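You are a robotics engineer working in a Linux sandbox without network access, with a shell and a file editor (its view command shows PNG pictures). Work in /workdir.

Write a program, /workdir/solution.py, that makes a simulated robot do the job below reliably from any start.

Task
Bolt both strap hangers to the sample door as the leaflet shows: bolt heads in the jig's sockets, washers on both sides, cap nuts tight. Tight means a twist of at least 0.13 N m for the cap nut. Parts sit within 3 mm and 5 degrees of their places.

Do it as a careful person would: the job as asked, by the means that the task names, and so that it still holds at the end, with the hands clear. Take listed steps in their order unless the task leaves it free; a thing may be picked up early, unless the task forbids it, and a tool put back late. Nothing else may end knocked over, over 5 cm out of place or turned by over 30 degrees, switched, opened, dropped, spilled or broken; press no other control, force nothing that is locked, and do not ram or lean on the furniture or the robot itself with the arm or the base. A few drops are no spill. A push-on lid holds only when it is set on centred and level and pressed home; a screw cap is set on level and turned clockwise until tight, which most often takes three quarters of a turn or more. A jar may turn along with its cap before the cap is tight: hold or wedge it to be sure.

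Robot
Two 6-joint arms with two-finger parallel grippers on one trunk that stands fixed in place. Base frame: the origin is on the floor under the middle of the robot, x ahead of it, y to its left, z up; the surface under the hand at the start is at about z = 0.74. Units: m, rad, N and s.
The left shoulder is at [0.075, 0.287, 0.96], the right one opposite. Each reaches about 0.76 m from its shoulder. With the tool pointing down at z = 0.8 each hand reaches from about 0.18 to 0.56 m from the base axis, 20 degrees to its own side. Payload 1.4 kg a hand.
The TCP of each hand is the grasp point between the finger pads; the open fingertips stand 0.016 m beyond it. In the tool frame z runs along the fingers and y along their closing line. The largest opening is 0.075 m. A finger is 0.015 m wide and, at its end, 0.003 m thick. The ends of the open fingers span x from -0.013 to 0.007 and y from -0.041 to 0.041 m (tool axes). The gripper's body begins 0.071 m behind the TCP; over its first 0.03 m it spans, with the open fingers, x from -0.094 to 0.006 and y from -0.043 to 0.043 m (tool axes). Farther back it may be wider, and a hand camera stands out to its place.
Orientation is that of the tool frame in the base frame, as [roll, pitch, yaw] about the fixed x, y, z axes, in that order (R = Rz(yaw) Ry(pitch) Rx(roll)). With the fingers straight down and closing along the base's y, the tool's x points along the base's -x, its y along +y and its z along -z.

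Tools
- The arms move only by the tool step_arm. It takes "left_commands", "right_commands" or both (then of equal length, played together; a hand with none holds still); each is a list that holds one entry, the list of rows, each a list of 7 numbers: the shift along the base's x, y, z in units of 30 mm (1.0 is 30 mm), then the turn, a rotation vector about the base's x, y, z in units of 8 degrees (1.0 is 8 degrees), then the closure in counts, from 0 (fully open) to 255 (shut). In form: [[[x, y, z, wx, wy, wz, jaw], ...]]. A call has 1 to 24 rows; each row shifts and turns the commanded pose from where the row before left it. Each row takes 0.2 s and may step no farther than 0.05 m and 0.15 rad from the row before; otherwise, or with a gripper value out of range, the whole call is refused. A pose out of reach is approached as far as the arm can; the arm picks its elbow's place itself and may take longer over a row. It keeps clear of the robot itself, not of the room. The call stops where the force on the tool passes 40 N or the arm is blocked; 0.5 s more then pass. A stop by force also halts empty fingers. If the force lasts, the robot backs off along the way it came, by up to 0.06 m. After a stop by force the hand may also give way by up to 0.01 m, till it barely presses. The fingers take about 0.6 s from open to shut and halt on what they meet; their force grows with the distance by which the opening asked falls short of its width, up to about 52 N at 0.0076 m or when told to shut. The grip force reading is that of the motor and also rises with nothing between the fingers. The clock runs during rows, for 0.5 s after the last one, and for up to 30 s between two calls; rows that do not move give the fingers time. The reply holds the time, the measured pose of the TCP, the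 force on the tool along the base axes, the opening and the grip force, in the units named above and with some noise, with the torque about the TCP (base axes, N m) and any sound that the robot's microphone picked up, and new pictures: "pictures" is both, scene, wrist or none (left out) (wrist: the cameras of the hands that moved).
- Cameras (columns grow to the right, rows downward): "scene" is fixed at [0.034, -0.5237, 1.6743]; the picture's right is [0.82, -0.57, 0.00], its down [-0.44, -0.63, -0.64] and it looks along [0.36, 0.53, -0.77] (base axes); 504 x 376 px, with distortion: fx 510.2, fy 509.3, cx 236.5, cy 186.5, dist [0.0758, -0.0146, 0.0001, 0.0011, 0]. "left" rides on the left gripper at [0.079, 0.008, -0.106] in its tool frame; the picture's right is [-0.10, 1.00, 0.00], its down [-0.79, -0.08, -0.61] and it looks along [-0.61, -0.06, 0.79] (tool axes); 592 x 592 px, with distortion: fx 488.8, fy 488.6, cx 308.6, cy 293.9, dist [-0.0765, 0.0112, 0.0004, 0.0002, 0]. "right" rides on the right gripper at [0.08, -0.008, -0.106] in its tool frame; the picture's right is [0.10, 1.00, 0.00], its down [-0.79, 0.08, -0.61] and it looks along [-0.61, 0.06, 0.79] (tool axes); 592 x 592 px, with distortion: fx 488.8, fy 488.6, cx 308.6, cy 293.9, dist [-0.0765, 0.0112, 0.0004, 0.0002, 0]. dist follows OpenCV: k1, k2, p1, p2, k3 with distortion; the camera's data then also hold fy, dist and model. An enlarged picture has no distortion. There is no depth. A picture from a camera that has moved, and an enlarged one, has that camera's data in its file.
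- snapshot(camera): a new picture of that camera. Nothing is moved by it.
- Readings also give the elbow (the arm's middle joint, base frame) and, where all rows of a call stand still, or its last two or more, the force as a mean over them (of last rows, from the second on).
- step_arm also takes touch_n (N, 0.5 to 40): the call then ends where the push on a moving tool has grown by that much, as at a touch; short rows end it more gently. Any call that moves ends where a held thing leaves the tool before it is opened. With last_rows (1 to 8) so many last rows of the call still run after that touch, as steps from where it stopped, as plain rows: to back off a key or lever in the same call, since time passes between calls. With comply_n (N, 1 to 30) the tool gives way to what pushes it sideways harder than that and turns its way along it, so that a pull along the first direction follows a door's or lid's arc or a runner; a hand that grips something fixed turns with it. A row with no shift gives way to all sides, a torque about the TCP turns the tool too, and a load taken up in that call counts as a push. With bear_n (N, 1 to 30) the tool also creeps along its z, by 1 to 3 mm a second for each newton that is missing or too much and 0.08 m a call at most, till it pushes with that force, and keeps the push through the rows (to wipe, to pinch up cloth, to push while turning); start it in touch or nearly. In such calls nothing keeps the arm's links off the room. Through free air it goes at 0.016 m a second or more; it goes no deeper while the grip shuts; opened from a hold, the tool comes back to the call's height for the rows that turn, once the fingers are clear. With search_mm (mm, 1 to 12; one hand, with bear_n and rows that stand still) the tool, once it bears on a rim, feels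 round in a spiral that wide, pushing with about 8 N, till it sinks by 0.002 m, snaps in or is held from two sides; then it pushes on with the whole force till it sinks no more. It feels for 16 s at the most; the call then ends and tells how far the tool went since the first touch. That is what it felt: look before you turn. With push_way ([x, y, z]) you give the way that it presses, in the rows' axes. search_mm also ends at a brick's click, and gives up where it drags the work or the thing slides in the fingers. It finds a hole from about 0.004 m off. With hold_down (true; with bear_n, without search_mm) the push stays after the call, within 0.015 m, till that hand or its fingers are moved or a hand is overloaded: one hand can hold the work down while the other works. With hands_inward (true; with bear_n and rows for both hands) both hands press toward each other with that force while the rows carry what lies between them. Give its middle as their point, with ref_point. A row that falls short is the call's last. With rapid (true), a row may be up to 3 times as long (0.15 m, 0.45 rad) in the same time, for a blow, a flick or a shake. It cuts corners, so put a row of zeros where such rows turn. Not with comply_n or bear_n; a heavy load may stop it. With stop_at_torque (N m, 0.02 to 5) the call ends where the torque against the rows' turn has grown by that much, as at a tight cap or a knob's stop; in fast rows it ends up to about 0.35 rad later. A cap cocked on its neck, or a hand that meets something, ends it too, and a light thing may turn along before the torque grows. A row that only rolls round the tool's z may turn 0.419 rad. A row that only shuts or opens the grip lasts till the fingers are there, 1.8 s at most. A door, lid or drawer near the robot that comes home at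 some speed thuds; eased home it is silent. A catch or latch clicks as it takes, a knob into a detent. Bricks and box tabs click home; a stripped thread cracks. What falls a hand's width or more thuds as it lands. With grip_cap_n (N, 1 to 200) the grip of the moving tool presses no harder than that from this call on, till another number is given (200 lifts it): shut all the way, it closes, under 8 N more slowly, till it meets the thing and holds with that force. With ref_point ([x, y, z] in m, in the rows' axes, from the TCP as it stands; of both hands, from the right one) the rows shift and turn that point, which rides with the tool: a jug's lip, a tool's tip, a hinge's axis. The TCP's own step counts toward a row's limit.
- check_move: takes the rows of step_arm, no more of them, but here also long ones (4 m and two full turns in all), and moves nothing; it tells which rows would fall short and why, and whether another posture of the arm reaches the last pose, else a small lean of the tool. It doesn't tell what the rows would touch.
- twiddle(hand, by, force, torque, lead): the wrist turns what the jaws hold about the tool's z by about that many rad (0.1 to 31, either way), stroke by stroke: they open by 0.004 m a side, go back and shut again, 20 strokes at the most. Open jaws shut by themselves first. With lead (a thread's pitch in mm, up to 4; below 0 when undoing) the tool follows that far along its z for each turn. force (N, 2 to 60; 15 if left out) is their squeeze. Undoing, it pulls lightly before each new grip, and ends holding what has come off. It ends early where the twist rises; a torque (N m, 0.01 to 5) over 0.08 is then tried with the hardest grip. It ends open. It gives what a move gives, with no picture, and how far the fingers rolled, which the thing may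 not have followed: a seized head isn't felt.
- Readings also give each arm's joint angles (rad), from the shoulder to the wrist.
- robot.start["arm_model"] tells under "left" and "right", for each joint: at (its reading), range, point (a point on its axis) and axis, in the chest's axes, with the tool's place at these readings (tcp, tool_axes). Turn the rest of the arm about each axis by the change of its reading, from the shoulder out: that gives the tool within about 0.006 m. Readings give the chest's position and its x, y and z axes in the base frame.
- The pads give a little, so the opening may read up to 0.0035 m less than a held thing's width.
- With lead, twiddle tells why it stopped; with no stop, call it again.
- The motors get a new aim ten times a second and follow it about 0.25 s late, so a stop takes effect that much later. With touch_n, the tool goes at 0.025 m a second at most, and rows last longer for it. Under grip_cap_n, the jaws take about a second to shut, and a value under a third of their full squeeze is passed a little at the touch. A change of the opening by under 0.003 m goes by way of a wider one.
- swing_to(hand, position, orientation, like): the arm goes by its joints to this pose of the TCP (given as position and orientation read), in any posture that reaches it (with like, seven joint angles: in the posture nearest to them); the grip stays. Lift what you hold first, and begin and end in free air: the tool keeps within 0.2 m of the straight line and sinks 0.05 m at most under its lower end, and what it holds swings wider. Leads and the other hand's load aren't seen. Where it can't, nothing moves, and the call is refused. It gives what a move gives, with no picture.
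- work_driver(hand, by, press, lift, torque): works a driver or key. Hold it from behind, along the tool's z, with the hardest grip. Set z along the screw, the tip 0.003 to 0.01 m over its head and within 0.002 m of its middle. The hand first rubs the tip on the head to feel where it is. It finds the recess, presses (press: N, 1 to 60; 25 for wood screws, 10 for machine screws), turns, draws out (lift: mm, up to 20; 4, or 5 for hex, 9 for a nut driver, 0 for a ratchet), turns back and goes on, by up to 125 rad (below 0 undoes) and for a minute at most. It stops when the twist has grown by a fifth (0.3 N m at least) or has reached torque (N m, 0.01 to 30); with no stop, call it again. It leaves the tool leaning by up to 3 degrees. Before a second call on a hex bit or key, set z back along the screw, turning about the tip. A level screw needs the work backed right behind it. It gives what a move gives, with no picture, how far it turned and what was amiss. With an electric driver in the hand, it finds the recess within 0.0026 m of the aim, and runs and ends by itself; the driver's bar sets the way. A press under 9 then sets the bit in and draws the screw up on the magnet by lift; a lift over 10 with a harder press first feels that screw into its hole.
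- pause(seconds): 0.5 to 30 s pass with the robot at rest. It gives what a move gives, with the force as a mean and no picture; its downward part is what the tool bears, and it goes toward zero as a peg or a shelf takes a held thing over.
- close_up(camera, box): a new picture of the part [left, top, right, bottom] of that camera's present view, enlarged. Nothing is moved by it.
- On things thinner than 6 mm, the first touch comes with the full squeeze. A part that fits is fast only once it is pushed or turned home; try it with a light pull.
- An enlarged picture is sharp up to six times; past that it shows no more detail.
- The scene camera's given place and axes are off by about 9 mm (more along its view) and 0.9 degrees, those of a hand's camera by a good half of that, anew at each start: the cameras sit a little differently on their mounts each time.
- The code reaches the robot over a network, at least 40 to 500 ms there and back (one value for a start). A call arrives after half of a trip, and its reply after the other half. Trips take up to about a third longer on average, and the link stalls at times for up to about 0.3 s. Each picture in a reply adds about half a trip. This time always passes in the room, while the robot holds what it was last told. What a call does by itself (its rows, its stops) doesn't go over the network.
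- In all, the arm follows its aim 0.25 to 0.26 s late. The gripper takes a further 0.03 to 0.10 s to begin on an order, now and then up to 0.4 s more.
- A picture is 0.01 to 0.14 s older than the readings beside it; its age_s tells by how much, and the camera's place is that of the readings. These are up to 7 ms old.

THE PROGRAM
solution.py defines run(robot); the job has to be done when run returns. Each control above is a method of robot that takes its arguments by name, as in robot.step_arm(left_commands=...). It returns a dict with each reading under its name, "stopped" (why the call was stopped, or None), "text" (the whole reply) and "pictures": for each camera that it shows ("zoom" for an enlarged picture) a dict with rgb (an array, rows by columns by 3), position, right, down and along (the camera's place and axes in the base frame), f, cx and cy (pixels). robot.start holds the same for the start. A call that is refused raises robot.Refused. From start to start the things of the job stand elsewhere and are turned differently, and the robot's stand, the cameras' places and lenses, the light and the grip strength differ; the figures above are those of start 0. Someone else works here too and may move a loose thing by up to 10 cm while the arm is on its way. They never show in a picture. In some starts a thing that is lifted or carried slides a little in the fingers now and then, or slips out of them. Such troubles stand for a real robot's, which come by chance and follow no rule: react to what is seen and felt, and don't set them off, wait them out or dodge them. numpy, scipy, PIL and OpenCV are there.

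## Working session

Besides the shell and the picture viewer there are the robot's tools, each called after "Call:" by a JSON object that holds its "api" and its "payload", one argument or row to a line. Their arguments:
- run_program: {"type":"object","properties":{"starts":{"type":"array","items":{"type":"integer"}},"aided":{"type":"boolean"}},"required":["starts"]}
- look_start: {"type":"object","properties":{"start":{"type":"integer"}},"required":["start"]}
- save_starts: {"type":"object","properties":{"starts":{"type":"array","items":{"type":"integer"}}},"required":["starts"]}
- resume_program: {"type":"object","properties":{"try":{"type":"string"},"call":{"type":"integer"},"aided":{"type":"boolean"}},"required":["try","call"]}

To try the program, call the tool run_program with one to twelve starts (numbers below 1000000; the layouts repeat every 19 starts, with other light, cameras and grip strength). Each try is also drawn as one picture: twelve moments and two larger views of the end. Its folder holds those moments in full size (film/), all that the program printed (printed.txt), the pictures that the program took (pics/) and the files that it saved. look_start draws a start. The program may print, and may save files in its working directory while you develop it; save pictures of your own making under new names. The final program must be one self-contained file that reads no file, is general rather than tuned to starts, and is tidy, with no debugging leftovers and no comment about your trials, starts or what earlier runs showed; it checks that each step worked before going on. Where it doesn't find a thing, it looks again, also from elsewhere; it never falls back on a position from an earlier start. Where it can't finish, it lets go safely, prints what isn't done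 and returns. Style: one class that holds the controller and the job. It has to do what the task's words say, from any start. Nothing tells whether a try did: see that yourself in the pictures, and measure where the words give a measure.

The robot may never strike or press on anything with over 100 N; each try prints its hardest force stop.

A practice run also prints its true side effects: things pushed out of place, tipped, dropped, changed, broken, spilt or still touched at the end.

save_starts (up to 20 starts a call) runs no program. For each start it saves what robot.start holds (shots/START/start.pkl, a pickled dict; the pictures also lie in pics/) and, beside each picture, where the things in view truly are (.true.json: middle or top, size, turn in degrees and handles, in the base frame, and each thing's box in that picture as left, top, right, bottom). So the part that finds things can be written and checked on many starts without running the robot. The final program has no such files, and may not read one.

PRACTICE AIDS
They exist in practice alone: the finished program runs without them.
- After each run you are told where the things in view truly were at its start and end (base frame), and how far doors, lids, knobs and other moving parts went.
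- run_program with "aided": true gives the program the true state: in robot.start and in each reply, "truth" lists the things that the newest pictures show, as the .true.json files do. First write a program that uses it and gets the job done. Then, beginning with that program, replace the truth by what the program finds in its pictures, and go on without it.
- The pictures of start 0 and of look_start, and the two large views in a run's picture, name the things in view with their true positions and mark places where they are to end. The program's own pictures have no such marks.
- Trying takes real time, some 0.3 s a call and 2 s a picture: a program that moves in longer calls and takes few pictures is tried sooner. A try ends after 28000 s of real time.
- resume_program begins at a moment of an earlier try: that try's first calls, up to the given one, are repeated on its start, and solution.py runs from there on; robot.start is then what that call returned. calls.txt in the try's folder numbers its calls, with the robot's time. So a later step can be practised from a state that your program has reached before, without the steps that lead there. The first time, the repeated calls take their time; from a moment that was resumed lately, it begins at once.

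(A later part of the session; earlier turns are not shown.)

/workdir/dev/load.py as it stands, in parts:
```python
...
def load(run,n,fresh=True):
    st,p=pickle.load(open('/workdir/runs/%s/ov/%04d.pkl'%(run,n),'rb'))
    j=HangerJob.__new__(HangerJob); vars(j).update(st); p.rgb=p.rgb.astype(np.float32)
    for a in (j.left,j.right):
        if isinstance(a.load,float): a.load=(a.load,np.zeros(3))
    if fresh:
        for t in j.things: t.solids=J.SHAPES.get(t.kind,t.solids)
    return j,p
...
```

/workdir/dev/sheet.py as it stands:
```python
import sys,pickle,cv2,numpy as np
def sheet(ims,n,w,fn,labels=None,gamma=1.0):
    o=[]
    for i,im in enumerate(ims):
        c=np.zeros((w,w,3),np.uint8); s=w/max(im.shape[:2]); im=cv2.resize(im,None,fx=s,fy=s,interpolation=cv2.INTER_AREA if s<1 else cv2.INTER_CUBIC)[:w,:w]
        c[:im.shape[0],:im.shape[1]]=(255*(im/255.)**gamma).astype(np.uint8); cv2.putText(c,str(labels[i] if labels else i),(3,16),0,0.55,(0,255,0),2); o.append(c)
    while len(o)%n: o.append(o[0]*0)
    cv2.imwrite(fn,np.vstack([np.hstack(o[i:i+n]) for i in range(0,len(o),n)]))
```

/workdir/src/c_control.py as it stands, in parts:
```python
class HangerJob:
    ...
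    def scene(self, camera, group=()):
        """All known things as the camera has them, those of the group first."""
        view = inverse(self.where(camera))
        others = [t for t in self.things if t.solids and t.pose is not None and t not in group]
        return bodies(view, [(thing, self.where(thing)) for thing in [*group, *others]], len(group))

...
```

```bash
cd /workdir; cat runs/014_start2/log.txt | cut -c1-220 | head -150
```

```text
1 0s swing left [ 1.67 -0.2   0.51  8.26  7.35 40.19] None
2 0s swing right [  2.89   1.2    1.35  -0.47  -0.2  -34.97] None
3 5s   move right 8 miss mrad [-5.96 -1.59  0.96 -5.13 -5.4  -8.41] mm [ 1.13 -0.61  0.15]
4 5s   pic 4 right f489 finger:0.85 table:0.00(no) board:0.78 board:0.60 board:0.58 board:0.40(no) board:0.45(no) board:0.28(no)
5 11s   move right 12 miss mrad [-0.3  -7.93  4.66 -5.29 -2.39  2.13] mm [0.02 0.46 2.27]
6 11s   pic 6 right f489 finger:0.83 table:0.80 jig:0.88[-1.1,-0.9,-0.5] jig:0.20(no) jig:0.27(no) jig:0.20(no)
7 16s   move right 14 miss mrad [2.98 0.22 2.05 2.72 5.35 1.71] mm [-1.2   0.14 -0.37]
8 18s   move left 6 miss mrad [ 2.1  -0.25 -6.39  2.37  0.97  3.53] mm [0.8  0.77 1.69]
9 18s   pic 9 left f489 finger:0.71 table:0.78 door:0.80[,0.9,-0.5,-0.5] door:0.80[-0.6,11.5,13.2]
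10 23s   move left 11 miss mrad [-0.84  8.48 15.61  0.69  1.32  1.17] mm [-2.16 -0.95 -7.52]
11 23s   pic 11 left f489 finger:0.77 table:0.61 hanger:0.87[-2.8,0.4,0.5] hanger:0.77[-1.3,1.7,1.5] hanger:0.41(no) hanger:0.00(no) hanger:0.77[-5.7,13.4,14.7] hanger:0.29(no) hanger:0.76[-1.3,1.8,1.7] hanger:0.87[-47.8
12 28s   move left 12 miss mrad [ 0.57  1.35 -4.22  1.92  0.83  2.55] mm [0.39 0.02 0.51]
13 28s   pic 13 left f489 finger:0.85 table:0.85
14 32s   move left 12 miss mrad [-0.95 -0.33  2.26 -0.4  -3.85 -4.79] mm [-0.56  0.1  -0.36]
15 32s   pic 15 scene f518 table:0.75
15 32s jig (array([559.26,  52.7 , 740.04]), np.float64(-0.3))
15 32s board (array([ 418.25, -210.6 ,  739.99]), np.float64(9.2))
15 32s door (array([443.17, 340.27, 739.97]), np.float64(-7.5))
15 32s hanger (array([710.95, 372.15, 762.01]), np.float64(93.3))
15 32s hanger (array([796.1 , 377.02, 762.  ]), np.float64(93.2))
15 32s left offset [  7.36   0.54  -4.14   5.88  32.72 -15.58] sag [ 0.    0.95  0.34  9.26 12.01  0.  ] base [ -1.89   0.88  -1.3    2.63 -14.3    0.66] mount [  5.45   0.66 -10.18   1.69   7.44  -0.6 ]
15 32s right offset [  1.83  -0.5   -0.78  26.69  38.29 -27.6 ] sag [ 0.    0.8   0.48  9.08 12.18  0.  ] base [ 1.8   1.97 -0.53 -0.13 -5.17  0.14] mount [-1.69  4.37  0.39 -5.28  3.5   0.9 ]
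15 32s PICK right bolt [ 498.14 -173.22  748.03] [16, 24]
16 36s   move right 15 miss mrad [-4.07  1.33 -1.95  0.42 -3.38  0.55] mm [ 0.76 -1.13 -0.01]
17 36s   pic 17 right f674 finger:0.77 table:0.76 bolt:0.64[-0.2,0.2,0.2]
18 38s   move right 4 miss mrad [ 0.73  5.3  -2.31  5.46 -2.08  1.37] mm [-1.42  0.37 -2.05]
19 38s   pic 19 right f1139 finger:0.86 table:0.69 bolt:0.69[,0.4,0.3,-0.2]
20 40s   pulse [ 0.  -2.6  0.  -1.7  9.6 -1.8] -> [  0.    0.1  -0.  -12.3   9.7  -0.8]
21 42s   pulse [ 0.  -2.7  0.  10.4  0.   0. ] -> [-2.3  0.   0.2 10.6  1.4 -0.8]
21 42s  trim 2 [ 1.2 -1.5  1.1 -0.  -0.6 -0.2] -> [ 0.2  0.5  1.1  0.6 -0.4  0.1]
22 42s  trim 0 [ 0.3  0.5  1.   0.6 -0.5 -0.1] -> [ 0.3  0.5  1.   0.6 -0.5 -0.1]
22 42s   pic 22 right f1136 finger:0.87 table:0.72 bolt:0.68[0.2,0.2,0.,]
23 43s   lower [-0.5 19.  -0.6  0.1  0.9  0.6] gap 25.2 grip 0.1
23 43s  lower 6.0 got 8.0
23 43s  trim 0 [ 0.1  0.7  2.   0.7 -0.6 -0. ] -> [ 0.1  0.7  2.   0.7 -0.6 -0. ]
24 43s   pic 24 right f1135 finger:0.82 table:0.71 bolt:0.66[,0.1,0.1,-0.,]
25 46s   set_jaws [ 0.3  0.4 -0.5 -1.   0.1  0.7] gap 8.1 grip 41.6
26 48s   move right 7 miss mrad [ 0.27  8.48 -1.1   3.4  -0.39 -0.43] mm [-1.56 -0.27 -3.61]
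27 48s  in hand [14.97  0.01 38.78] tilt 1.6
27 48s   pic 27 right f1435 finger:0.87 table:0.68 bolt:0.78[-0.3,0.4,-1.6] bolt:0.78[-0.3,0.4,-1.5] bolt:0.78[-0.3,0.4,-1.5] bolt:0.77[-0.2,0.4,-1.5] bolt:0.62[-0.3,0.5,-1.9]
28 52s   move right 14 miss mrad [-1.9   4.77 -0.12  0.58 -3.41 -5.41] mm [-0.35 -0.97 -2.47]
29 52s   pic 29 right f489 finger:0.71 table:0.81 bolt:0.87[-0.,-0.1,0.2]
30 54s   move right 4 miss mrad [-0.48  0.55  0.68  0.98  1.06  3.29] mm [-0.28 -0.49 -0.54]
31 54s   pic 31 right f1121 finger:0.83 table:0.78 bolt:0.76[-0.,,0.1,-0.3]
32 56s   pulse [ 0.   0.   0.  -2.8  4.  -6.4] -> [ -0.6  -0.   -0.7  -0.6   0.8 -11.7]
33 56s   pulse [ 0.   0.   0.  -1.9  2.8  0. ] -> [-0.9 -0.4 -0.  -2.2  1.2  0.5]
33 56s  trim 2 [ 1.  -0.8 -0.5 -0.3  0.6  0.2] -> [-0.1 -0.7 -1.  -0.2  0.8 -0.3]
34 56s  trim 0 [ 0.  -0.1 -0.8 -0.1  1.  -0.2] -> [ 0.  -0.1 -0.8 -0.1  1.  -0.2]
34 56s   pic 34 right f1118 finger:0.84 table:0.78 bolt:0.74[-0.,,0.,-0.1]
35 59s   lower [ 0.2  8.7 -1.9 -0.1  0.8 -0.5] gap 8.1 grip 41.4
36 60s   lower [ -0.9   5.9 -12.6  10.4  -1.1   1. ] gap 8.1 grip 41.6
37 62s   lower [ 0.7 -0.1 -0.   0.1 -0.4 -0.9] gap 8.1 grip 41.9
37 62s  lower 10.1 got 3.7
38 62s sunk [ 1.04  0.57  2.3   0.03 -1.08  0.24]
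38 62s   pic 38 right f1116 finger:0.81 table:0.76 bolt:0.62[-0.,0.,-0.]
39 64s   move right 4 miss mrad [ 1.07 -6.81  8.55 -0.75  3.73  3.68] mm [-1.2  -0.52  1.  ]
40 64s   pic 40 right f1115 finger:0.83 table:0.78 bolt:0.76[-0.,,0.,-0.1]
41 65s   pulse [ 0.   4.2  0.  -7.3  3.5  0. ] -> [  1.2   0.8   0.4 -10.2   4.7  -0. ]
42 66s   pulse [ 0.   3.3  0.   2.1  0.  -5. ] -> [-0.7  0.9  1.   8.  -0.2 -6.3]
43 67s   pulse [ 0.   0.   0.  -6.4  0.  -1.2] -> [-0.6  0.8 -2.1 -1.   0.3 -0.6]
44 68s   pulse [ 0.   0.   0.  -3.6  0.   0. ] -> [-0.1  0.1 -0.3 -3.2 -0.9 -0.3]
44 68s  trim 4 [ 1.5 -0.  -1.8  0.1  0.2  0. ] -> [-0.3 -0.1 -1.1  0.2  0.5 -0.2]
45 68s  trim 0 [-0.5  0.2 -1.2  0.3  0.6 -0.1] -> [-0.5  0.2 -1.2  0.3  0.6 -0.1]
45 68s   pic 45 right f1115 finger:0.84 table:0.77 bolt:0.75[-0.,0.,-0.]
46 70s   lower [ 0.4  8.3 -0.5 -0.7 -0.3  0.2] gap 8.1 grip 41.6
47 72s   lower [ 0.1 -0.3 -0.1  0.7  0.   0. ] gap 8.1 grip 42.1
48 73s   lower [ 1.9  3.2 -4.8  3.4  1.3 -0.7] gap 8.1 grip 41.1
48 73s  lower 10.5 got 4.2
49 73s sunk [ 1.19  0.11  2.35 -0.21 -0.7   0.11]
49 73s   pic 49 right f1115 finger:0.82 table:0.76 bolt:0.62[,0.,0.,-0.]
50 75s   move right 4 miss mrad [ 0.79  0.22 -3.52  4.87 -0.44  1.25] mm [-0.4   0.41  0.69]
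51 75s   pic 51 right f1115 finger:0.83 table:0.78 bolt:0.76[-0.,0.,-0.]
52 77s   pulse [ 0.   2.6  0.  -3.4  5.7  0. ] -> [ 0.   4.6 -0.6 -4.9  4.8  0.7]
53 78s   pulse [0.  0.  0.  2.  3.9 0. ] -> [ 0.3 -0.3  2.1  0.6  3.2  0.4]
53 78s  trim 2 [ 1.  -0.9 -1.2  0.2 -0.  -0.2] -> [ 0.6  0.   1.2  0.4  0.1 -0. ]
54 78s  trim 0 [ 0.4  0.5  1.   0.5  0.1 -0. ] -> [ 0.4  0.5  1.   0.5  0.1 -0. ]
54 78s   pic 54 right f1114 finger:0.81 table:0.76 bolt:0.71[-0.,0.,-0.]
55 80s   lower [-0.4  4.2 -0.7 -0.7  0.2 -0.3] gap 8.1 grip 41.2
56 82s   lower [-0.4 -0.2 -0.3 -0.9  0.3 -0.5] gap 8.1 grip 42.0
57 83s   lower [ 0.2  0.2  0.  -0.2  0.   0.2] gap 8.1 grip 41.5
57 83s  lower 8.3 got 1.8
58 83s sunk [ 1.24  0.2   2.32 -0.31 -0.59 -0.02]
58 83s   pic 58 right f1114 finger:0.82 table:0.75 bolt:0.62[-0.,0.,0.]
59 85s   move right 4 miss mrad [ 0.05  4.95 -2.17  7.92  5.15  0.99] mm [-1.35 -1.63 -2.36]
60 85s   pic 60 right f1114 finger:0.81 table:0.75 bolt:0.70[,0.,0.,-0.]
61 87s   pulse [ 0.  -2.7  0.  -6.7  1.7  0. ] -> [ -0.2  -0.8   1.4 -14.5   2.5   0.3]
62 88s   pulse [ 0.  -2.4  0.   6.   0.  -3.7] -> [-0.9 -0.4 -0.5  2.4 -0.  -7.1]
63 89s   pulse [0.  0.  0.  4.3 0.  8.1] -> [0.5 0.3 0.5 6.3 1.2 8.4]
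64 90s   pulse [ 0.  -2.4  0.  -2.1  0.   5.2] -> [ 0.3 -0.2 -0.3 -7.2 -0.2  6. ]
65 90s   pulse [ 0.   0.   0.   5.1  0.  -1.3] -> [-0.6  0.1  0.9  5.  -0.4 -0.6]
65 90s  trim 5 [ 2.3  0.9  1.7  0.5 -0.3 -0.1] -> [0.6 0.2 1.4 0.3 0.  0.3]
66 90s  trim 0 [0.7 0.  1.2 0.3 0.  0.3] -> [0.7 0.  1.2 0.3 0.  0.3]
66 90s   pic 66 right f1113 finger:0.82 table:0.75 bolt:0.71[-0.,0.,-0.]
67 93s   lower [ 0.1  3.8 -0.4 -1.1  0.1 -0.5] gap 8.1 grip 41.2
68 94s   lower [-0.1 -0.2 -0.7  1.1 -0.  -0.1] gap 8.1 grip 41.5
69 96s   lower [-0.   2.  -3.8  1.9 -0.  -0. ] gap 8.1 grip 41.6
69 96s  lower 8.1 got 1.5
70 96s sunk [ 1.11  1.06  2.44 -0.07 -0.46 -0.23]
70 96s   pic 70 right f1113 finger:0.82 table:0.74 bolt:0.64[-0.,0.,0.]
71 98s   move right 4 miss mrad [ 0.85  1.12 11.13 -0.28  1.54  0.  ] mm [-3.06 -1.43 -3.9 ]
72 98s   pic 72 right f1113 finger:0.79 table:0.76 bolt:0.70[,0.,-0.,-0.2]
73 100s   pulse [  0.   -4.9   0.  -10.5   3.9   0. ] -> [ -1.5  -1.9   3.7 -12.5   1.8  -0.4]
74 101s   pulse [ 0.  -4.7  0.  -1.8  0.  -1.4] -> [ 1.2 -3.4  6.5 -9.  -0.5 -1. ]
75 102s   pulse [ 0.  -4.3  0.   1.3  0.  -1.5] -> [ -1.1 -10.1  12.4   0.1   1.   -0.1]
76 103s   pulse [ 0.   0.   0.  -9.2  0.  -1.9] -> [  0.5  -0.3  -0.2 -13.4   0.   -4.5]
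77 104s   pulse [0.  0.  0.  3.8 0.  1.8] -> [-1.8  0.1  0.2 13.5 -0.7  2.4]
78 106s   pulse [ 0.   0.   0.  -9.   0.  11.1] -> [-0.1  0.2  0.4 -3.4 -0.2  7. ]
79 107s   pulse [ 0.   0.   0.  -6.1  0.   5.2] -> [ 0.4 -0.6 -1.1  0.3  1.2  4.8]
80 108s   pulse [ 0.   0.   0.  -5.4  0.   1.2] -> [ 0.8  0.8  0.7 -3.2 -0.9  0.4]
81 109s   pulse [ 0.  0.  0. -3.  0.  0.] -> [ 0.6 -0.2  1.9 -9.4 -0.2 -0.8]
82 110s   pulse [0.  0.  0.  4.5 0.  0. ] -> [-0.2 -0.5  1.5  6.4  0.3  1.1]
82 110s  trim 10 [ 3.9  1.2  3.   0.3 -0.4 -0.2] -> [ 1.   0.6  0.9 -0.4  0.5  0.3]
83 110s   pic 83 right f1112 finger:0.82 table:0.77 bolt:0.72[-0.,0.,0.]
84 111s   pulse [ 0.   0.   0.  -2.8  0.  -8.5] -> [-0.5  0.3 -1.5 -5.   0.2 -9.7]
85 112s   pulse [ 0.   0.   0.   3.1  0.  -1. ] -> [-0.2  0.1 -0.   4.8 -0.9  0.2]
85 112s  trim 2 [ 1.1  0.   0.9 -0.3  0.5  0.2] -> [ 0.6  0.3  0.7 -0.2  0.6 -0.2]
86 112s  trim 0 [ 0.8  0.4  0.8 -0.1  0.6 -0.2] -> [ 0.8  0.4  0.8 -0.1  0.6 -0.2]
86 112s   pic 86 right f1112 finger:0.82 table:0.78 bolt:0.73[-0.,0.,0.]
87 114s   lower [ 1.8  3.7  1.4 -1.7 -0.3  0.2] gap 8.1 grip 41.4
88 116s   lower [ 0.3 -0.1 -0.3 -1.   0.4  0. ] gap 8.1 grip 41.3
89 118s   lower [ 0.7  0.4  0.1 -0.3  0.1  0.5] gap 8.1 grip 41.7
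89 118s  lower 8.5 got 2.2
90 118s sunk [ 0.7   0.47  2.24  0.29 -1.07  0.23]
90 118s FAILED Traceback (most recent call last):
  File "solution.py", line 1442, in run
    space['scenario'](job, start)
    ~~~~~~~~~~~~~~~~~^^^^^^^^^^^^
  File "<string>", line 16, in scenario
  File "solution.py", line 1201, in fit
    self.thread_on(arm, target, spread(0.6, 2, 2, 2), 1.8 * MM)
    ~~~~~~~~~~~~~~^^^^^^^^^^^^^^^^^^^^^^^^^^^^^^^^^^^^^^^^^^^^^
  File "solution.py", line 1143, in thread_on
    raise RuntimeError(f"a {arm.held.kind} does not go into its place")
RuntimeError: a bolt does not go into its place

90 118s   pic 90 right f1112 finger:0.82 table:0.76 bolt:0.63[-0.,0.,0.]
90 118s jig (array([560.12,  53.96, 740.  ]), np.float64(-0.2))
90 118s board (array([ 418.91, -209.28,  740.04]), np.float64(9.1))
90 118s door (array([443.87, 341.35, 739.97]), np.float64(-7.4))
90 118s hanger (array([711.54, 373.47, 762.01]), np.float64(93.3))
90 118s hanger (array([796.79, 378.39, 762.  ]), np.float64(93.2))
90 118s left offset [  8.58   0.02  -4.63   6.4   33.15 -14.91] sag [ 0.    0.92  0.34  9.21 12.02  0.  ] base [ -0.97   1.4   -0.97   2.35 -12.71   0.76] mount [  5.42   0.59 -10.21   1.25   7.69  -0.74]
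90 118s right offset [  5.08   5.16  -7.07  41.93  41.71 -23.59] sag [ 0.    0.91  0.19  9.31 10.77 -0.  ] base [  3.94   3.94  -1.53   3.08 -13.49   0.48] mount [-2.04  4.03  1.2  -8.65  2.57  1.03]
90 118s CHECKPOINT end
```

View /workdir/start0/pics/000_scene.png

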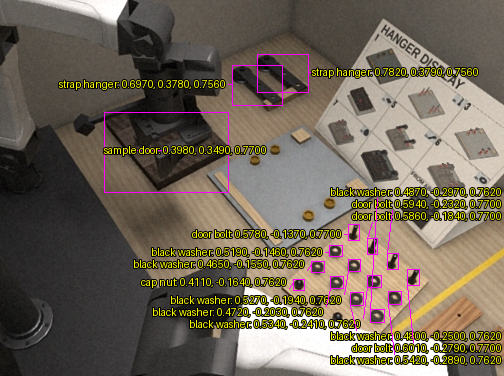

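```bash
cd /workdir && cat dev/ov.py dev/load.py dev/ed.py && python dev/ov.py runs/014_start2 2 800 29 34 38 58
```

```text
import sys,glob,cv2; sys.path.insert(0,'/workdir/dev')
from sheet import sheet
# ov.py dir n w numbers...   (dir:number allowed)
d=sys.argv[1]; n=int(sys.argv[2]); w=int(sys.argv[3]); ims=[]; lab=[]
for a in sys.argv[4:]:
    if ':' in a:
        st,a=a.split(':'); d=d.split('_start')[0]+'_start'+st
    if '-' in a:
        lo,hi=map(int,a.split('-')); fs=[f for f in sorted(glob.glob(d+'/ov/*.jpg')) if lo<=int(f[-8:-4])<=hi]
    else: fs=['%s/ov/%04d.jpg'%(d,int(a))]
    ims+=[cv2.imread(f) for f in fs]; lab+=[d.split('start')[-1]+':'+f[-8:-4] for f in fs]
sheet(ims,n,w,'/workdir/tmp/a.png',lab)
import sys,glob; sys.path.insert(0,'/workdir/dev')
from job import *
import job as J
from sheet import sheet
def load(run,n,fresh=True):
    st,p=pickle.load(open('/workdir/runs/%s/ov/%04d.pkl'%(run,n),'rb'))
    j=HangerJob.__new__(HangerJob); vars(j).update(st); p.rgb=p.rgb.astype(np.float32)
    for a in (j.left,j.right):
        if isinstance(a.load,float): a.load=(a.load,np.zeros(3))
    if fresh:
        for t in j.things: t.solids=J.SHAPES.get(t.kind,t.solids)
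    return j,p
def show(j,p,things,s=1.5):
    m=outline(p,j.scene(p.camera,things))
    if not len(m.owner): return overlay(p,[],s)
    o,st=edge_candidates(p,m,4)
    return overlay(p,[(m,((np.abs(o)<np.maximum(1.5,0.2*m.scale)[:,None])&(st>.3)).any(1))],s)
def crop(j,p,im,point,half,s):
    u=project(p,apply(inverse(j.where(p.camera)),point))
    if p.camera.holder: u=p.size-1-u
    return cv2.getRectSubPix(np.ascontiguousarray(im),(2*half,2*half),tuple(((u+.5)*s-.5).round()))
def sub(f,a,b,n=1):
    s=open(f).read(); assert a in s,(f,a); open(f,'w').write(s.replace(a,b) if n==0 else s.replace(a,b,n))
def method(f,name,text):
    """replace method/function `name` (up to the next def/decorator/section comment at the same indent)"""
    import re
    s=open(f).read(); m=re.search(r'^( *)(@staticmethod\n *)?def %s\('%name,s,re.M); assert m,name
    ind=m.group(1); e=re.compile(r'^(%s|)(def |@|# ---|class |[A-Z_]+ = )'%ind,re.M).search(s,m.end())
    end=e.start() if e else len(s); old=s[m.start():end]; tail=old[len(old.rstrip('\n')):]
    open(f,'w').write(s[:m.start()]+(text.strip('\n')+tail if text else '')+s[end:])
a='/workdir/src/a_geo.py'; b='/workdir/src/b_model.py'; c='/workdir/src/c_control.py'; d='/workdir/src/d_job.py'
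```

View /workdir/tmp/a.png

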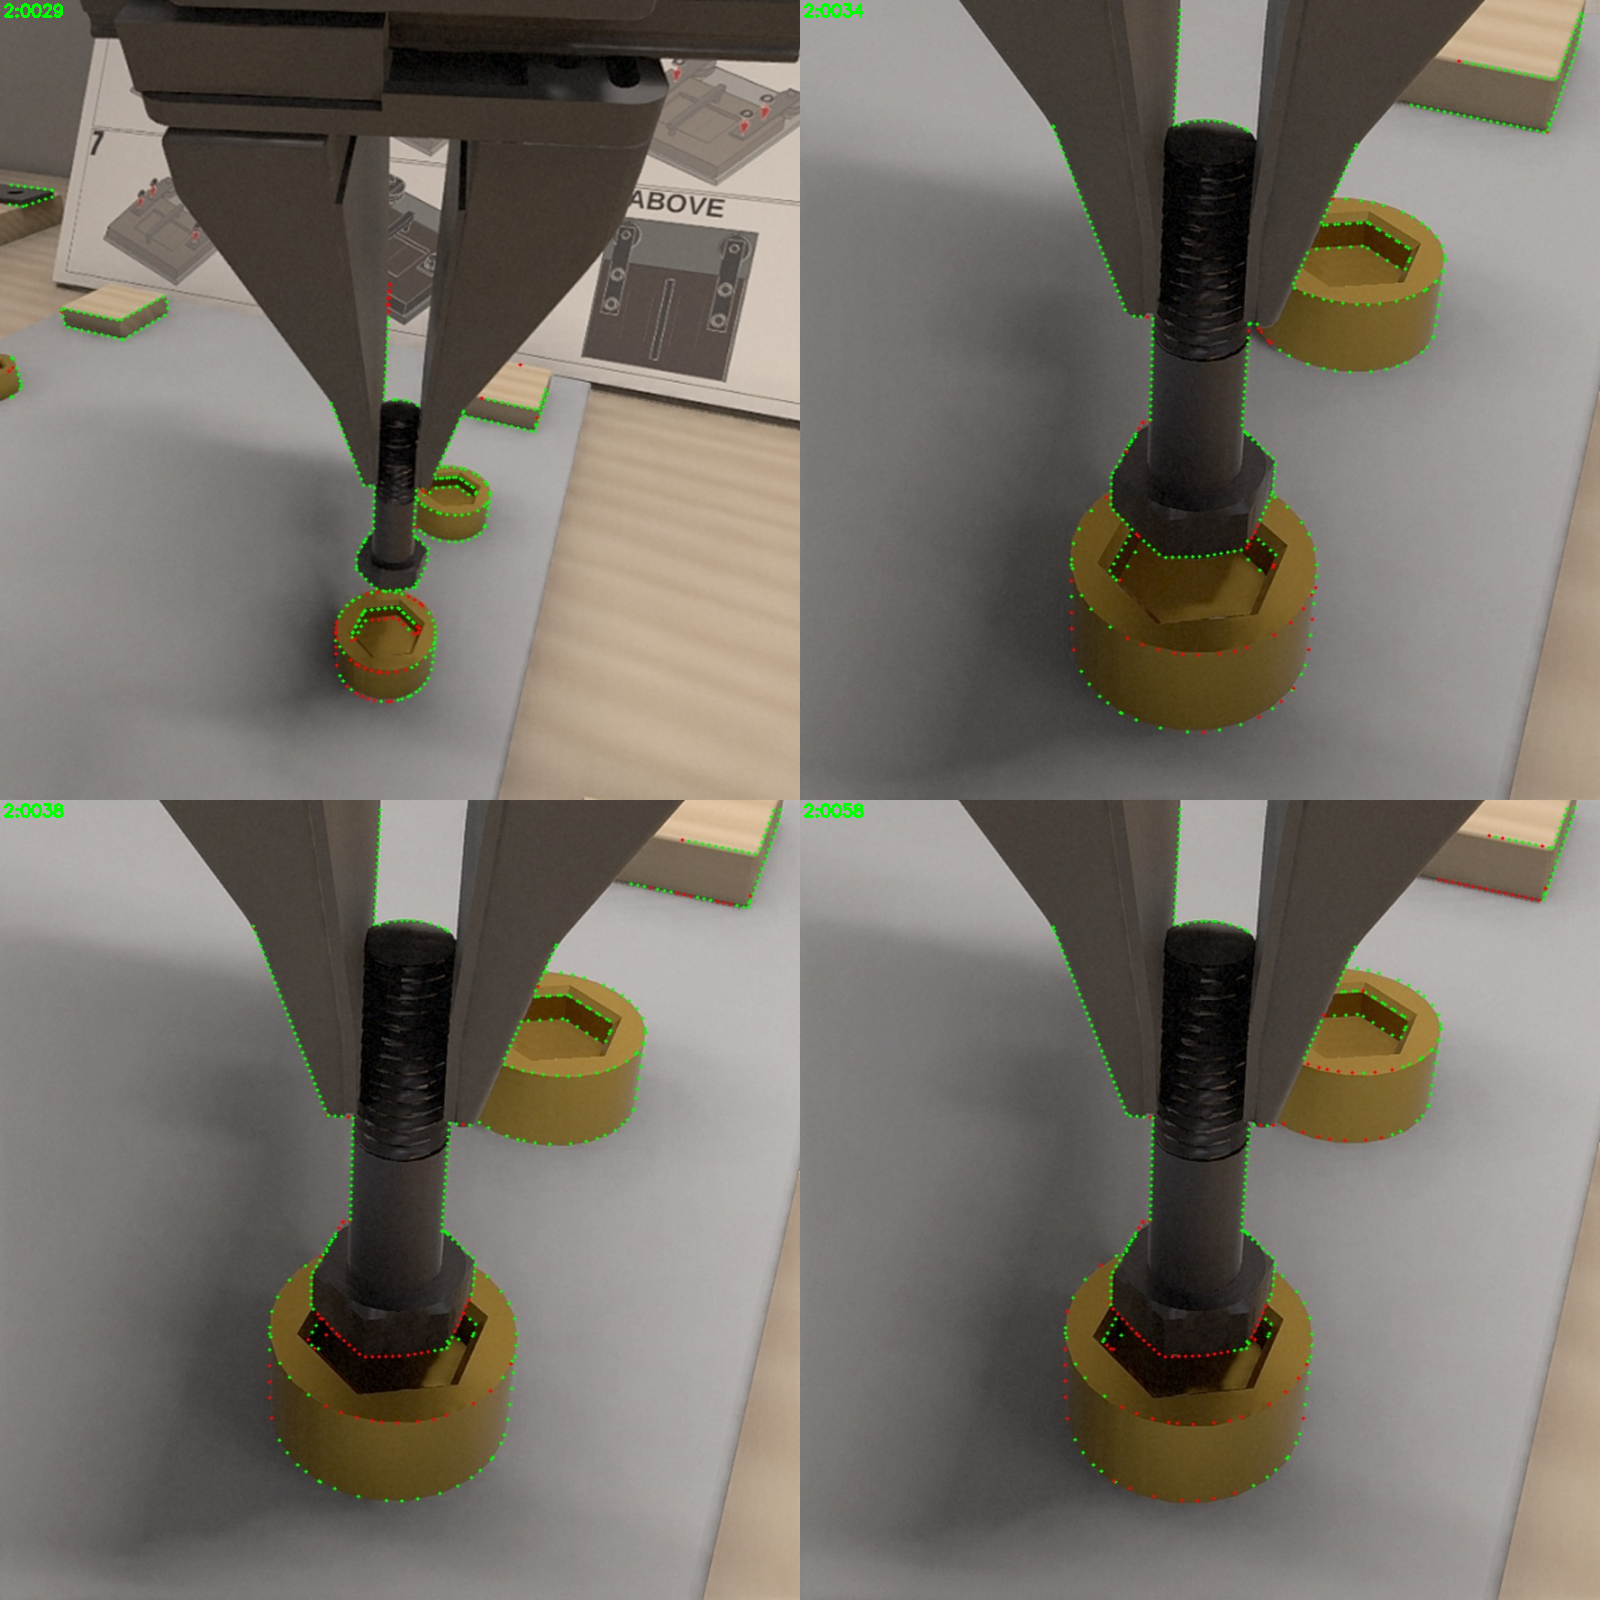

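```bash
cd /workdir && ls dev && cat dev/ba2.py | head -120; python - <<'P'
import json,glob
for s in (0,1,2,5,12):
    t=json.load(open(glob.glob(f'shots/{s}/pics/*scene.true.json')[0]))
    seen=set()
    items=t if isinstance(t,list) else t.get('things',t)
    for o in items:
        if o['name'] not in seen:
            seen.add(o['name']); print(s,{k:v for k,v in o.items() if k!='box'})
P
```

```text
an1.py
an2.py
an3.py
an4.py
an5.py
ba0.py
ba1.py
ba2.py
ba3.py
ba4.py
ed.py
geo.py
hyst.py
job.py
kin.py
layout.py
load.py
mock.py
ov.py
plot.py
pshapes.py
shapes.py
sheet.py
simple.py
sysid.py
sysid2.py
t1.py
t2.py
t3.py
zc.py
from ba0 import *
from pshapes import *
from sheet import sheet
import os
import scipy.sparse as sp
if os.path.exists('tmp/ba.pkl'): P,CAM,WW,TT,X=pickle.load(open('tmp/ba.pkl','rb')); P={**P0,**P}
else:
    P=dict(P0); CAM=pickle.load(open('tmp/cams.pkl','rb')); WW={st:{n:v[1] for n,v in world(st).items()} for st in (7,12)}; TT={}; X={}
for a in sys.argv[2:]: P[a.split('=')[0]]=float(a.split('=')[1])
LL={st:pickle.load(open(f'runs/008_start{st}/log.pkl','rb')) for st in WW}
kind=lambda n:n.rstrip('0123456789')
feat=lambda c:np.c_[np.ones(len(c)),c,c[:,:2]*c[:,2:]*100]
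def allp(s): return [s]+list(s.holes)
def getpic(st,d):
    pic=Picture(d)
    if d['box'] is not None: pic.centre=pic.centre+X.get('zc',np.zeros(2))*(pic.focal[0]/[l for l in LL[st] if l['hand']==d['hand']][0]['f']-1)
    pic.focal=pic.focal*(1+X.get(('f',st,d['hand']),np.zeros(1))[0])
    return pic
if not os.path.exists('tmp/dP.pkl'):
    M=make(P); dP={}
    for k in P:
        M2=make({**P,k:P[k]+.01})
        for n in M:
            for i,(a,b) in enumerate(zip(M[n],M2[n])):
                for j,(u,v) in enumerate(zip(allp(a),allp(b))):
                    dc=(v.corners-u.corners)/.01
                    if np.abs(dc).max()>1e-9: dP.setdefault((n,i,j),[]).append((k,np.linalg.lstsq(feat(u.corners-u.middle),dc,rcond=None)[0]))
    pickle.dump(dP,open('tmp/dP.pkl','wb'))
dP=pickle.load(open('tmp/dP.pkl','rb'))
for sg in map(float,sys.argv[1].split(',')):
    M=make(P); M['table']=TABLE; idx={}; prior=[]
    def ix(key,sig):
        if key not in idx: idx[key]=np.arange(len(prior),len(prior)+len(sig)); prior.extend(sig)
        return idx[key]
    rows=[];cols=[];vals=[];OFF=[];ST=[];SIG=[];n0=0;ims={}
    def put(r,c,v): rows.append(np.repeat(r+n0,len(c))); cols.append(np.tile(c,len(r))); vals.append(v.ravel())
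    for st,L in LL.items():
        W=WW[st]
        for k,d in enumerate(L):
            if d['box'] is None: kw=k
            kc=kw if d['hand']=='scene' else k; C=CAM[st,kc]; pic=getpic(st,d); h=d['hand']; names=list(W)
            sc=[(M[kind(n)],inverse(C)@T) for n,T in W.items()]; want=list(range(1,len(W)))
            if h!='scene':
                if (st,h) not in TT:
                    Tt=inverse(campose(d))@pose(*d['tcp'])
                    for it in range(2):
                        o=Outline(pic,[(M['fa'],Tt@flat(y=-d['gap']/2)),(M['fb'],Tt@flat(y=d['gap']/2))],[0,1])
                        Tt=shifted(Tt,coarse(pic,o,o.motion(pic)[:,:,:3],np.eye(3)*.004**2))
                    TT[st,h]=Tt
                Tt=TT[st,h]; sc+=[(M['fa'],Tt@flat(y=-d['gap']/2)),(M['fb'],Tt@flat(y=d['gap']/2)),(PALM,Tt)]; want+=[len(W),len(W)+1]; names+=['fa','fb']
            o=Outline(pic,sc,want); Jn=np.einsum('na,nai->ni',o.across,o.motion(pic)); off,stg=o.candidates(pic,int(3*sg+3)); N=np.arange(len(off))
            fin=o.owner>=len(W)
            put(N[~fin],ix(('cam',st,kc),[.01]*3+[.03]*3),Jn[~fin]); put(N[fin],ix(('fin',st,h),[.005]*3+[.01]*3),Jn[fin])
            put(N,ix(('f',st,h),[.002]),(o.across*(o.pixels-pic.centre)).sum(1))
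            if d['box'] is not None: put(N,ix('zc',[1e-4,1e-4]),o.across*(d['f']/L[kw]['f']-1))
            for b in np.unique(o.owner):
                n=names[b]; m=o.owner==b; T=sc[b][1]; Jb=Jn[m]@twist_map(T)
                if b<len(W): put(N[m],ix(('obj',st,'board' if kind(n)=='w' else n),[.002,.002,1e-6,1e-6,1e-6,.02]),Jb if kind(n)!='w' else Jn[m]@twist_map(sc[names.index('board')][1]))
                loc=apply(inverse(T),o.points[m])
                for i in np.unique(o.piece[m]):
                    mm=np.flatnonzero(o.piece[m]==i); ps=allp(sc[b][0][i]); sub=np.zeros(len(mm),int)
                    for j in range(len(ps)-1,0,-1): sub[(loc[mm]@ps[j].planes[:,:3].T+ps[j].planes[:,3]).max(1)<2e-6]=j
                    for j in np.unique(sub):
                        r=mm[sub==j]
                        for key,A in dP.get((kind(n),i,j),[]): put(N[m][r],ix(key,[1.]),(Jb[r,:3]*(feat(loc[r]-ps[j].middle)@A)).sum(1))
            OFF.append(off);ST.append(stg);SIG.append(np.hypot(.6,.1e-3*pic.focal[0]/o.points[:,2])); ims[st,k]=(o,n0); n0+=len(N)
    J=sp.csr_matrix((np.concatenate(vals),(np.concatenate(rows),np.concatenate(cols))),shape=(n0,len(prior))); off=np.concatenate(OFF); stg=np.concatenate(ST); sig=np.concatenate(SIG)
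    z=np.zeros(len(prior)); n=np.arange(n0)
    for s in np.geomspace(sg,max(sg/2,1),5):
        e=off-(J@z)[:,None]; w=stg**2*np.exp(-.5*(e/s/sig[:,None])**2); k=w.argmax(1); w=w[n,k]; w=w/(w+.2); y=off[n,k]
        H=(J.T@J.multiply((w/sig**2)[:,None])).toarray()+np.diag(10/np.array(prior)**2); z=np.linalg.solve(H,J.T@(w*y/sig**2))
    print(sg,'inl %.3f rms %.3f'%((w>.4).mean(),np.sqrt((w*(y-J@z)**2).sum()/w.sum())))
    for key,i in idx.items():
        v=z[i]
        if key in P: P[key]+=v[0]
        elif key[0]=='cam': CAM[key[1:]]=CAM[key[1:]]@inverse(pose(v[:3],v[3:]))
        elif key[0]=='fin':
            if key[1:] in TT: TT[key[1:]]=pose(v[:3],v[3:])@TT[key[1:]]
        elif key[0]=='obj':
            W=WW[key[1]]; old=W[key[2]]; W[key[2]]=old@pose(v[:3],v[3:])
            if key[2]=='board':
                for m in W:
                    if kind(m)=='w': W[m]=W['board']@inverse(old)@W[m]
        else: X[key]=X.get(key,0)+v
    pickle.dump((P,CAM,WW,TT,X),open('tmp/ba.pkl','wb'))
print({k:round(float(v),2) for k,v in P.items()}); print({k:(v*(1 if k=='zc' else 1000)).round(2) for k,v in X.items()})
for key,(o,a) in ims.items():
    cv2.imwrite('tmp/ov_%d_%d.jpg'%key,draw(getpic(key[0],LL[key[0]][key[1]]),o,ok=w[a:a+len(o.pixels)]>.4))
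0 {'name': 'sample door', 'centre': [0.398, 0.349, 0.77], 'size': [0.26, 0.2, 0.06], 'yaw': -89.0, 'tilt': 0, 'foot_top_z': [0.74, 0.8]}
0 {'name': 'strap hanger', 'centre': [0.697, 0.378, 0.756], 'size': [0.056, 0.188, 0.033], 'yaw': 1.0, 'tilt': 0, 'foot_top_z': [0.74, 0.773]}
0 {'name': 'door bolt', 'centre': [0.578, -0.137, 0.77], 'size': [0.014, 0.017, 0.044], 'yaw': -77.0, 'tilt': 0, 'foot_top_z': [0.748, 0.792]}
0 {'name': 'black washer', 'centre': [0.519, -0.146, 0.762], 'size': [0.025, 0.025, 0.002], 'yaw': -81.0, 'tilt': 0, 'foot_top_z': [0.761, 0.763]}
0 {'name': 'cap nut', 'centre': [0.411, -0.164, 0.762], 'size': [0.018, 0.02, 0.02], 'yaw': -81.0, 'tilt': 0, 'foot_top_z': [0.752, 0.772]}
1 {'name': 'sample door', 'centre': [0.406, 0.348, 0.77], 'size': [0.26, 0.2, 0.06], 'yaw': -103.0, 'tilt': 0, 'foot_top_z': [0.74, 0.8]}
1 {'name': 'strap hanger', 'centre': [0.68, 0.39, 0.756], 'size': [0.056, 0.188, 0.033], 'yaw': -4.0, 'tilt': 0, 'foot_top_z': [0.74, 0.773]}
1 {'name': 'door bolt', 'centre': [0.565, -0.111, 0.77], 'size': [0.014, 0.017, 0.044], 'yaw': -76.0, 'tilt': 0, 'foot_top_z': [0.748, 0.792]}
1 {'name': 'black washer', 'centre': [0.506, -0.122, 0.762], 'size': [0.025, 0.025, 0.002], 'yaw': -80.0, 'tilt': 0, 'foot_top_z': [0.761, 0.763]}
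1 {'name': 'cap nut', 'centre': [0.398, -0.141, 0.762], 'size': [0.018, 0.02, 0.02], 'yaw': -80.0, 'tilt': 0, 'foot_top_z': [0.752, 0.772]}
2 {'name': 'sample door', 'centre': [0.446, 0.341, 0.77], 'size': [0.26, 0.2, 0.06], 'yaw': -97.0, 'tilt': 0, 'foot_top_z': [0.74, 0.8]}
2 {'name': 'strap hanger', 'centre': [0.711, 0.419, 0.756], 'size': [0.056, 0.188, 0.033], 'yaw': 3.0, 'tilt': 0, 'foot_top_z': [0.74, 0.773]}
2 {'name': 'door bolt', 'centre': [0.495, -0.124, 0.77], 'size': [0.014, 0.017, 0.044], 'yaw': -77.0, 'tilt': 0, 'foot_top_z': [0.748, 0.792]}
2 {'name': 'black washer', 'centre': [0.436, -0.133, 0.762], 'size': [0.025, 0.025, 0.002], 'yaw': -81.0, 'tilt': 0, 'foot_top_z': [0.761, 0.763]}
2 {'name': 'cap nut', 'centre': [0.328, -0.151, 0.762], 'size': [0.018, 0.02, 0.02], 'yaw': -81.0, 'tilt': 0, 'foot_top_z': [0.752, 0.772]}
5 {'name': 'sample door', 'centre': [0.517, 0.341, 0.77], 'size': [0.26, 0.2, 0.06], 'yaw': -96.0, 'tilt': 0, 'foot_top_z': [0.74, 0.8]}
5 {'name': 'strap hanger', 'centre': [0.709, 0.389, 0.756], 'size': [0.056, 0.188, 0.033], 'yaw': -3.0, 'tilt': 0, 'foot_top_z': [0.74, 0.773]}
5 {'name': 'door bolt', 'centre': [0.546, -0.126, 0.77], 'size': [0.014, 0.017, 0.044], 'yaw': -81.0, 'tilt': 0, 'foot_top_z': [0.748, 0.792]}
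5 {'name': 'black washer', 'centre': [0.486, -0.131, 0.762], 'size': [0.025, 0.025, 0.002], 'yaw': -85.0, 'tilt': 0, 'foot_top_z': [0.761, 0.763]}
5 {'name': 'cap nut', 'centre': [0.376, -0.141, 0.762], 'size': [0.018, 0.02, 0.02], 'yaw': -85.0, 'tilt': 0, 'foot_top_z': [0.752, 0.772]}
12 {'name': 'sample door', 'centre': [0.451, 0.345, 0.77], 'size': [0.26, 0.2, 0.06], 'yaw': -97.0, 'tilt': 0, 'foot_top_z': [0.74, 0.8]}
12 {'name': 'strap hanger', 'centre': [0.728, 0.39, 0.756], 'size': [0.056, 0.188, 0.033], 'yaw': 23.0, 'tilt': 0, 'foot_top_z': [0.74, 0.773]}
12 {'name': 'door bolt', 'centre': [0.57, -0.147, 0.77], 'size': [0.014, 0.017, 0.044], 'yaw': -86.0, 'tilt': 0, 'foot_top_z': [0.748, 0.792]}
12 {'name': 'black washer', 'centre': [0.51, -0.146, 0.762], 'size': [0.025, 0.025, 0.002], 'yaw': -90.0, 'tilt': 0, 'foot_top_z': [0.761, 0.763]}
12 {'name': 'cap nut', 'centre': [0.4, -0.146, 0.762], 'size': [0.018, 0.02, 0.02], 'yaw': -90.0, 'tilt': 0, 'foot_top_z': [0.752, 0.772]}
```

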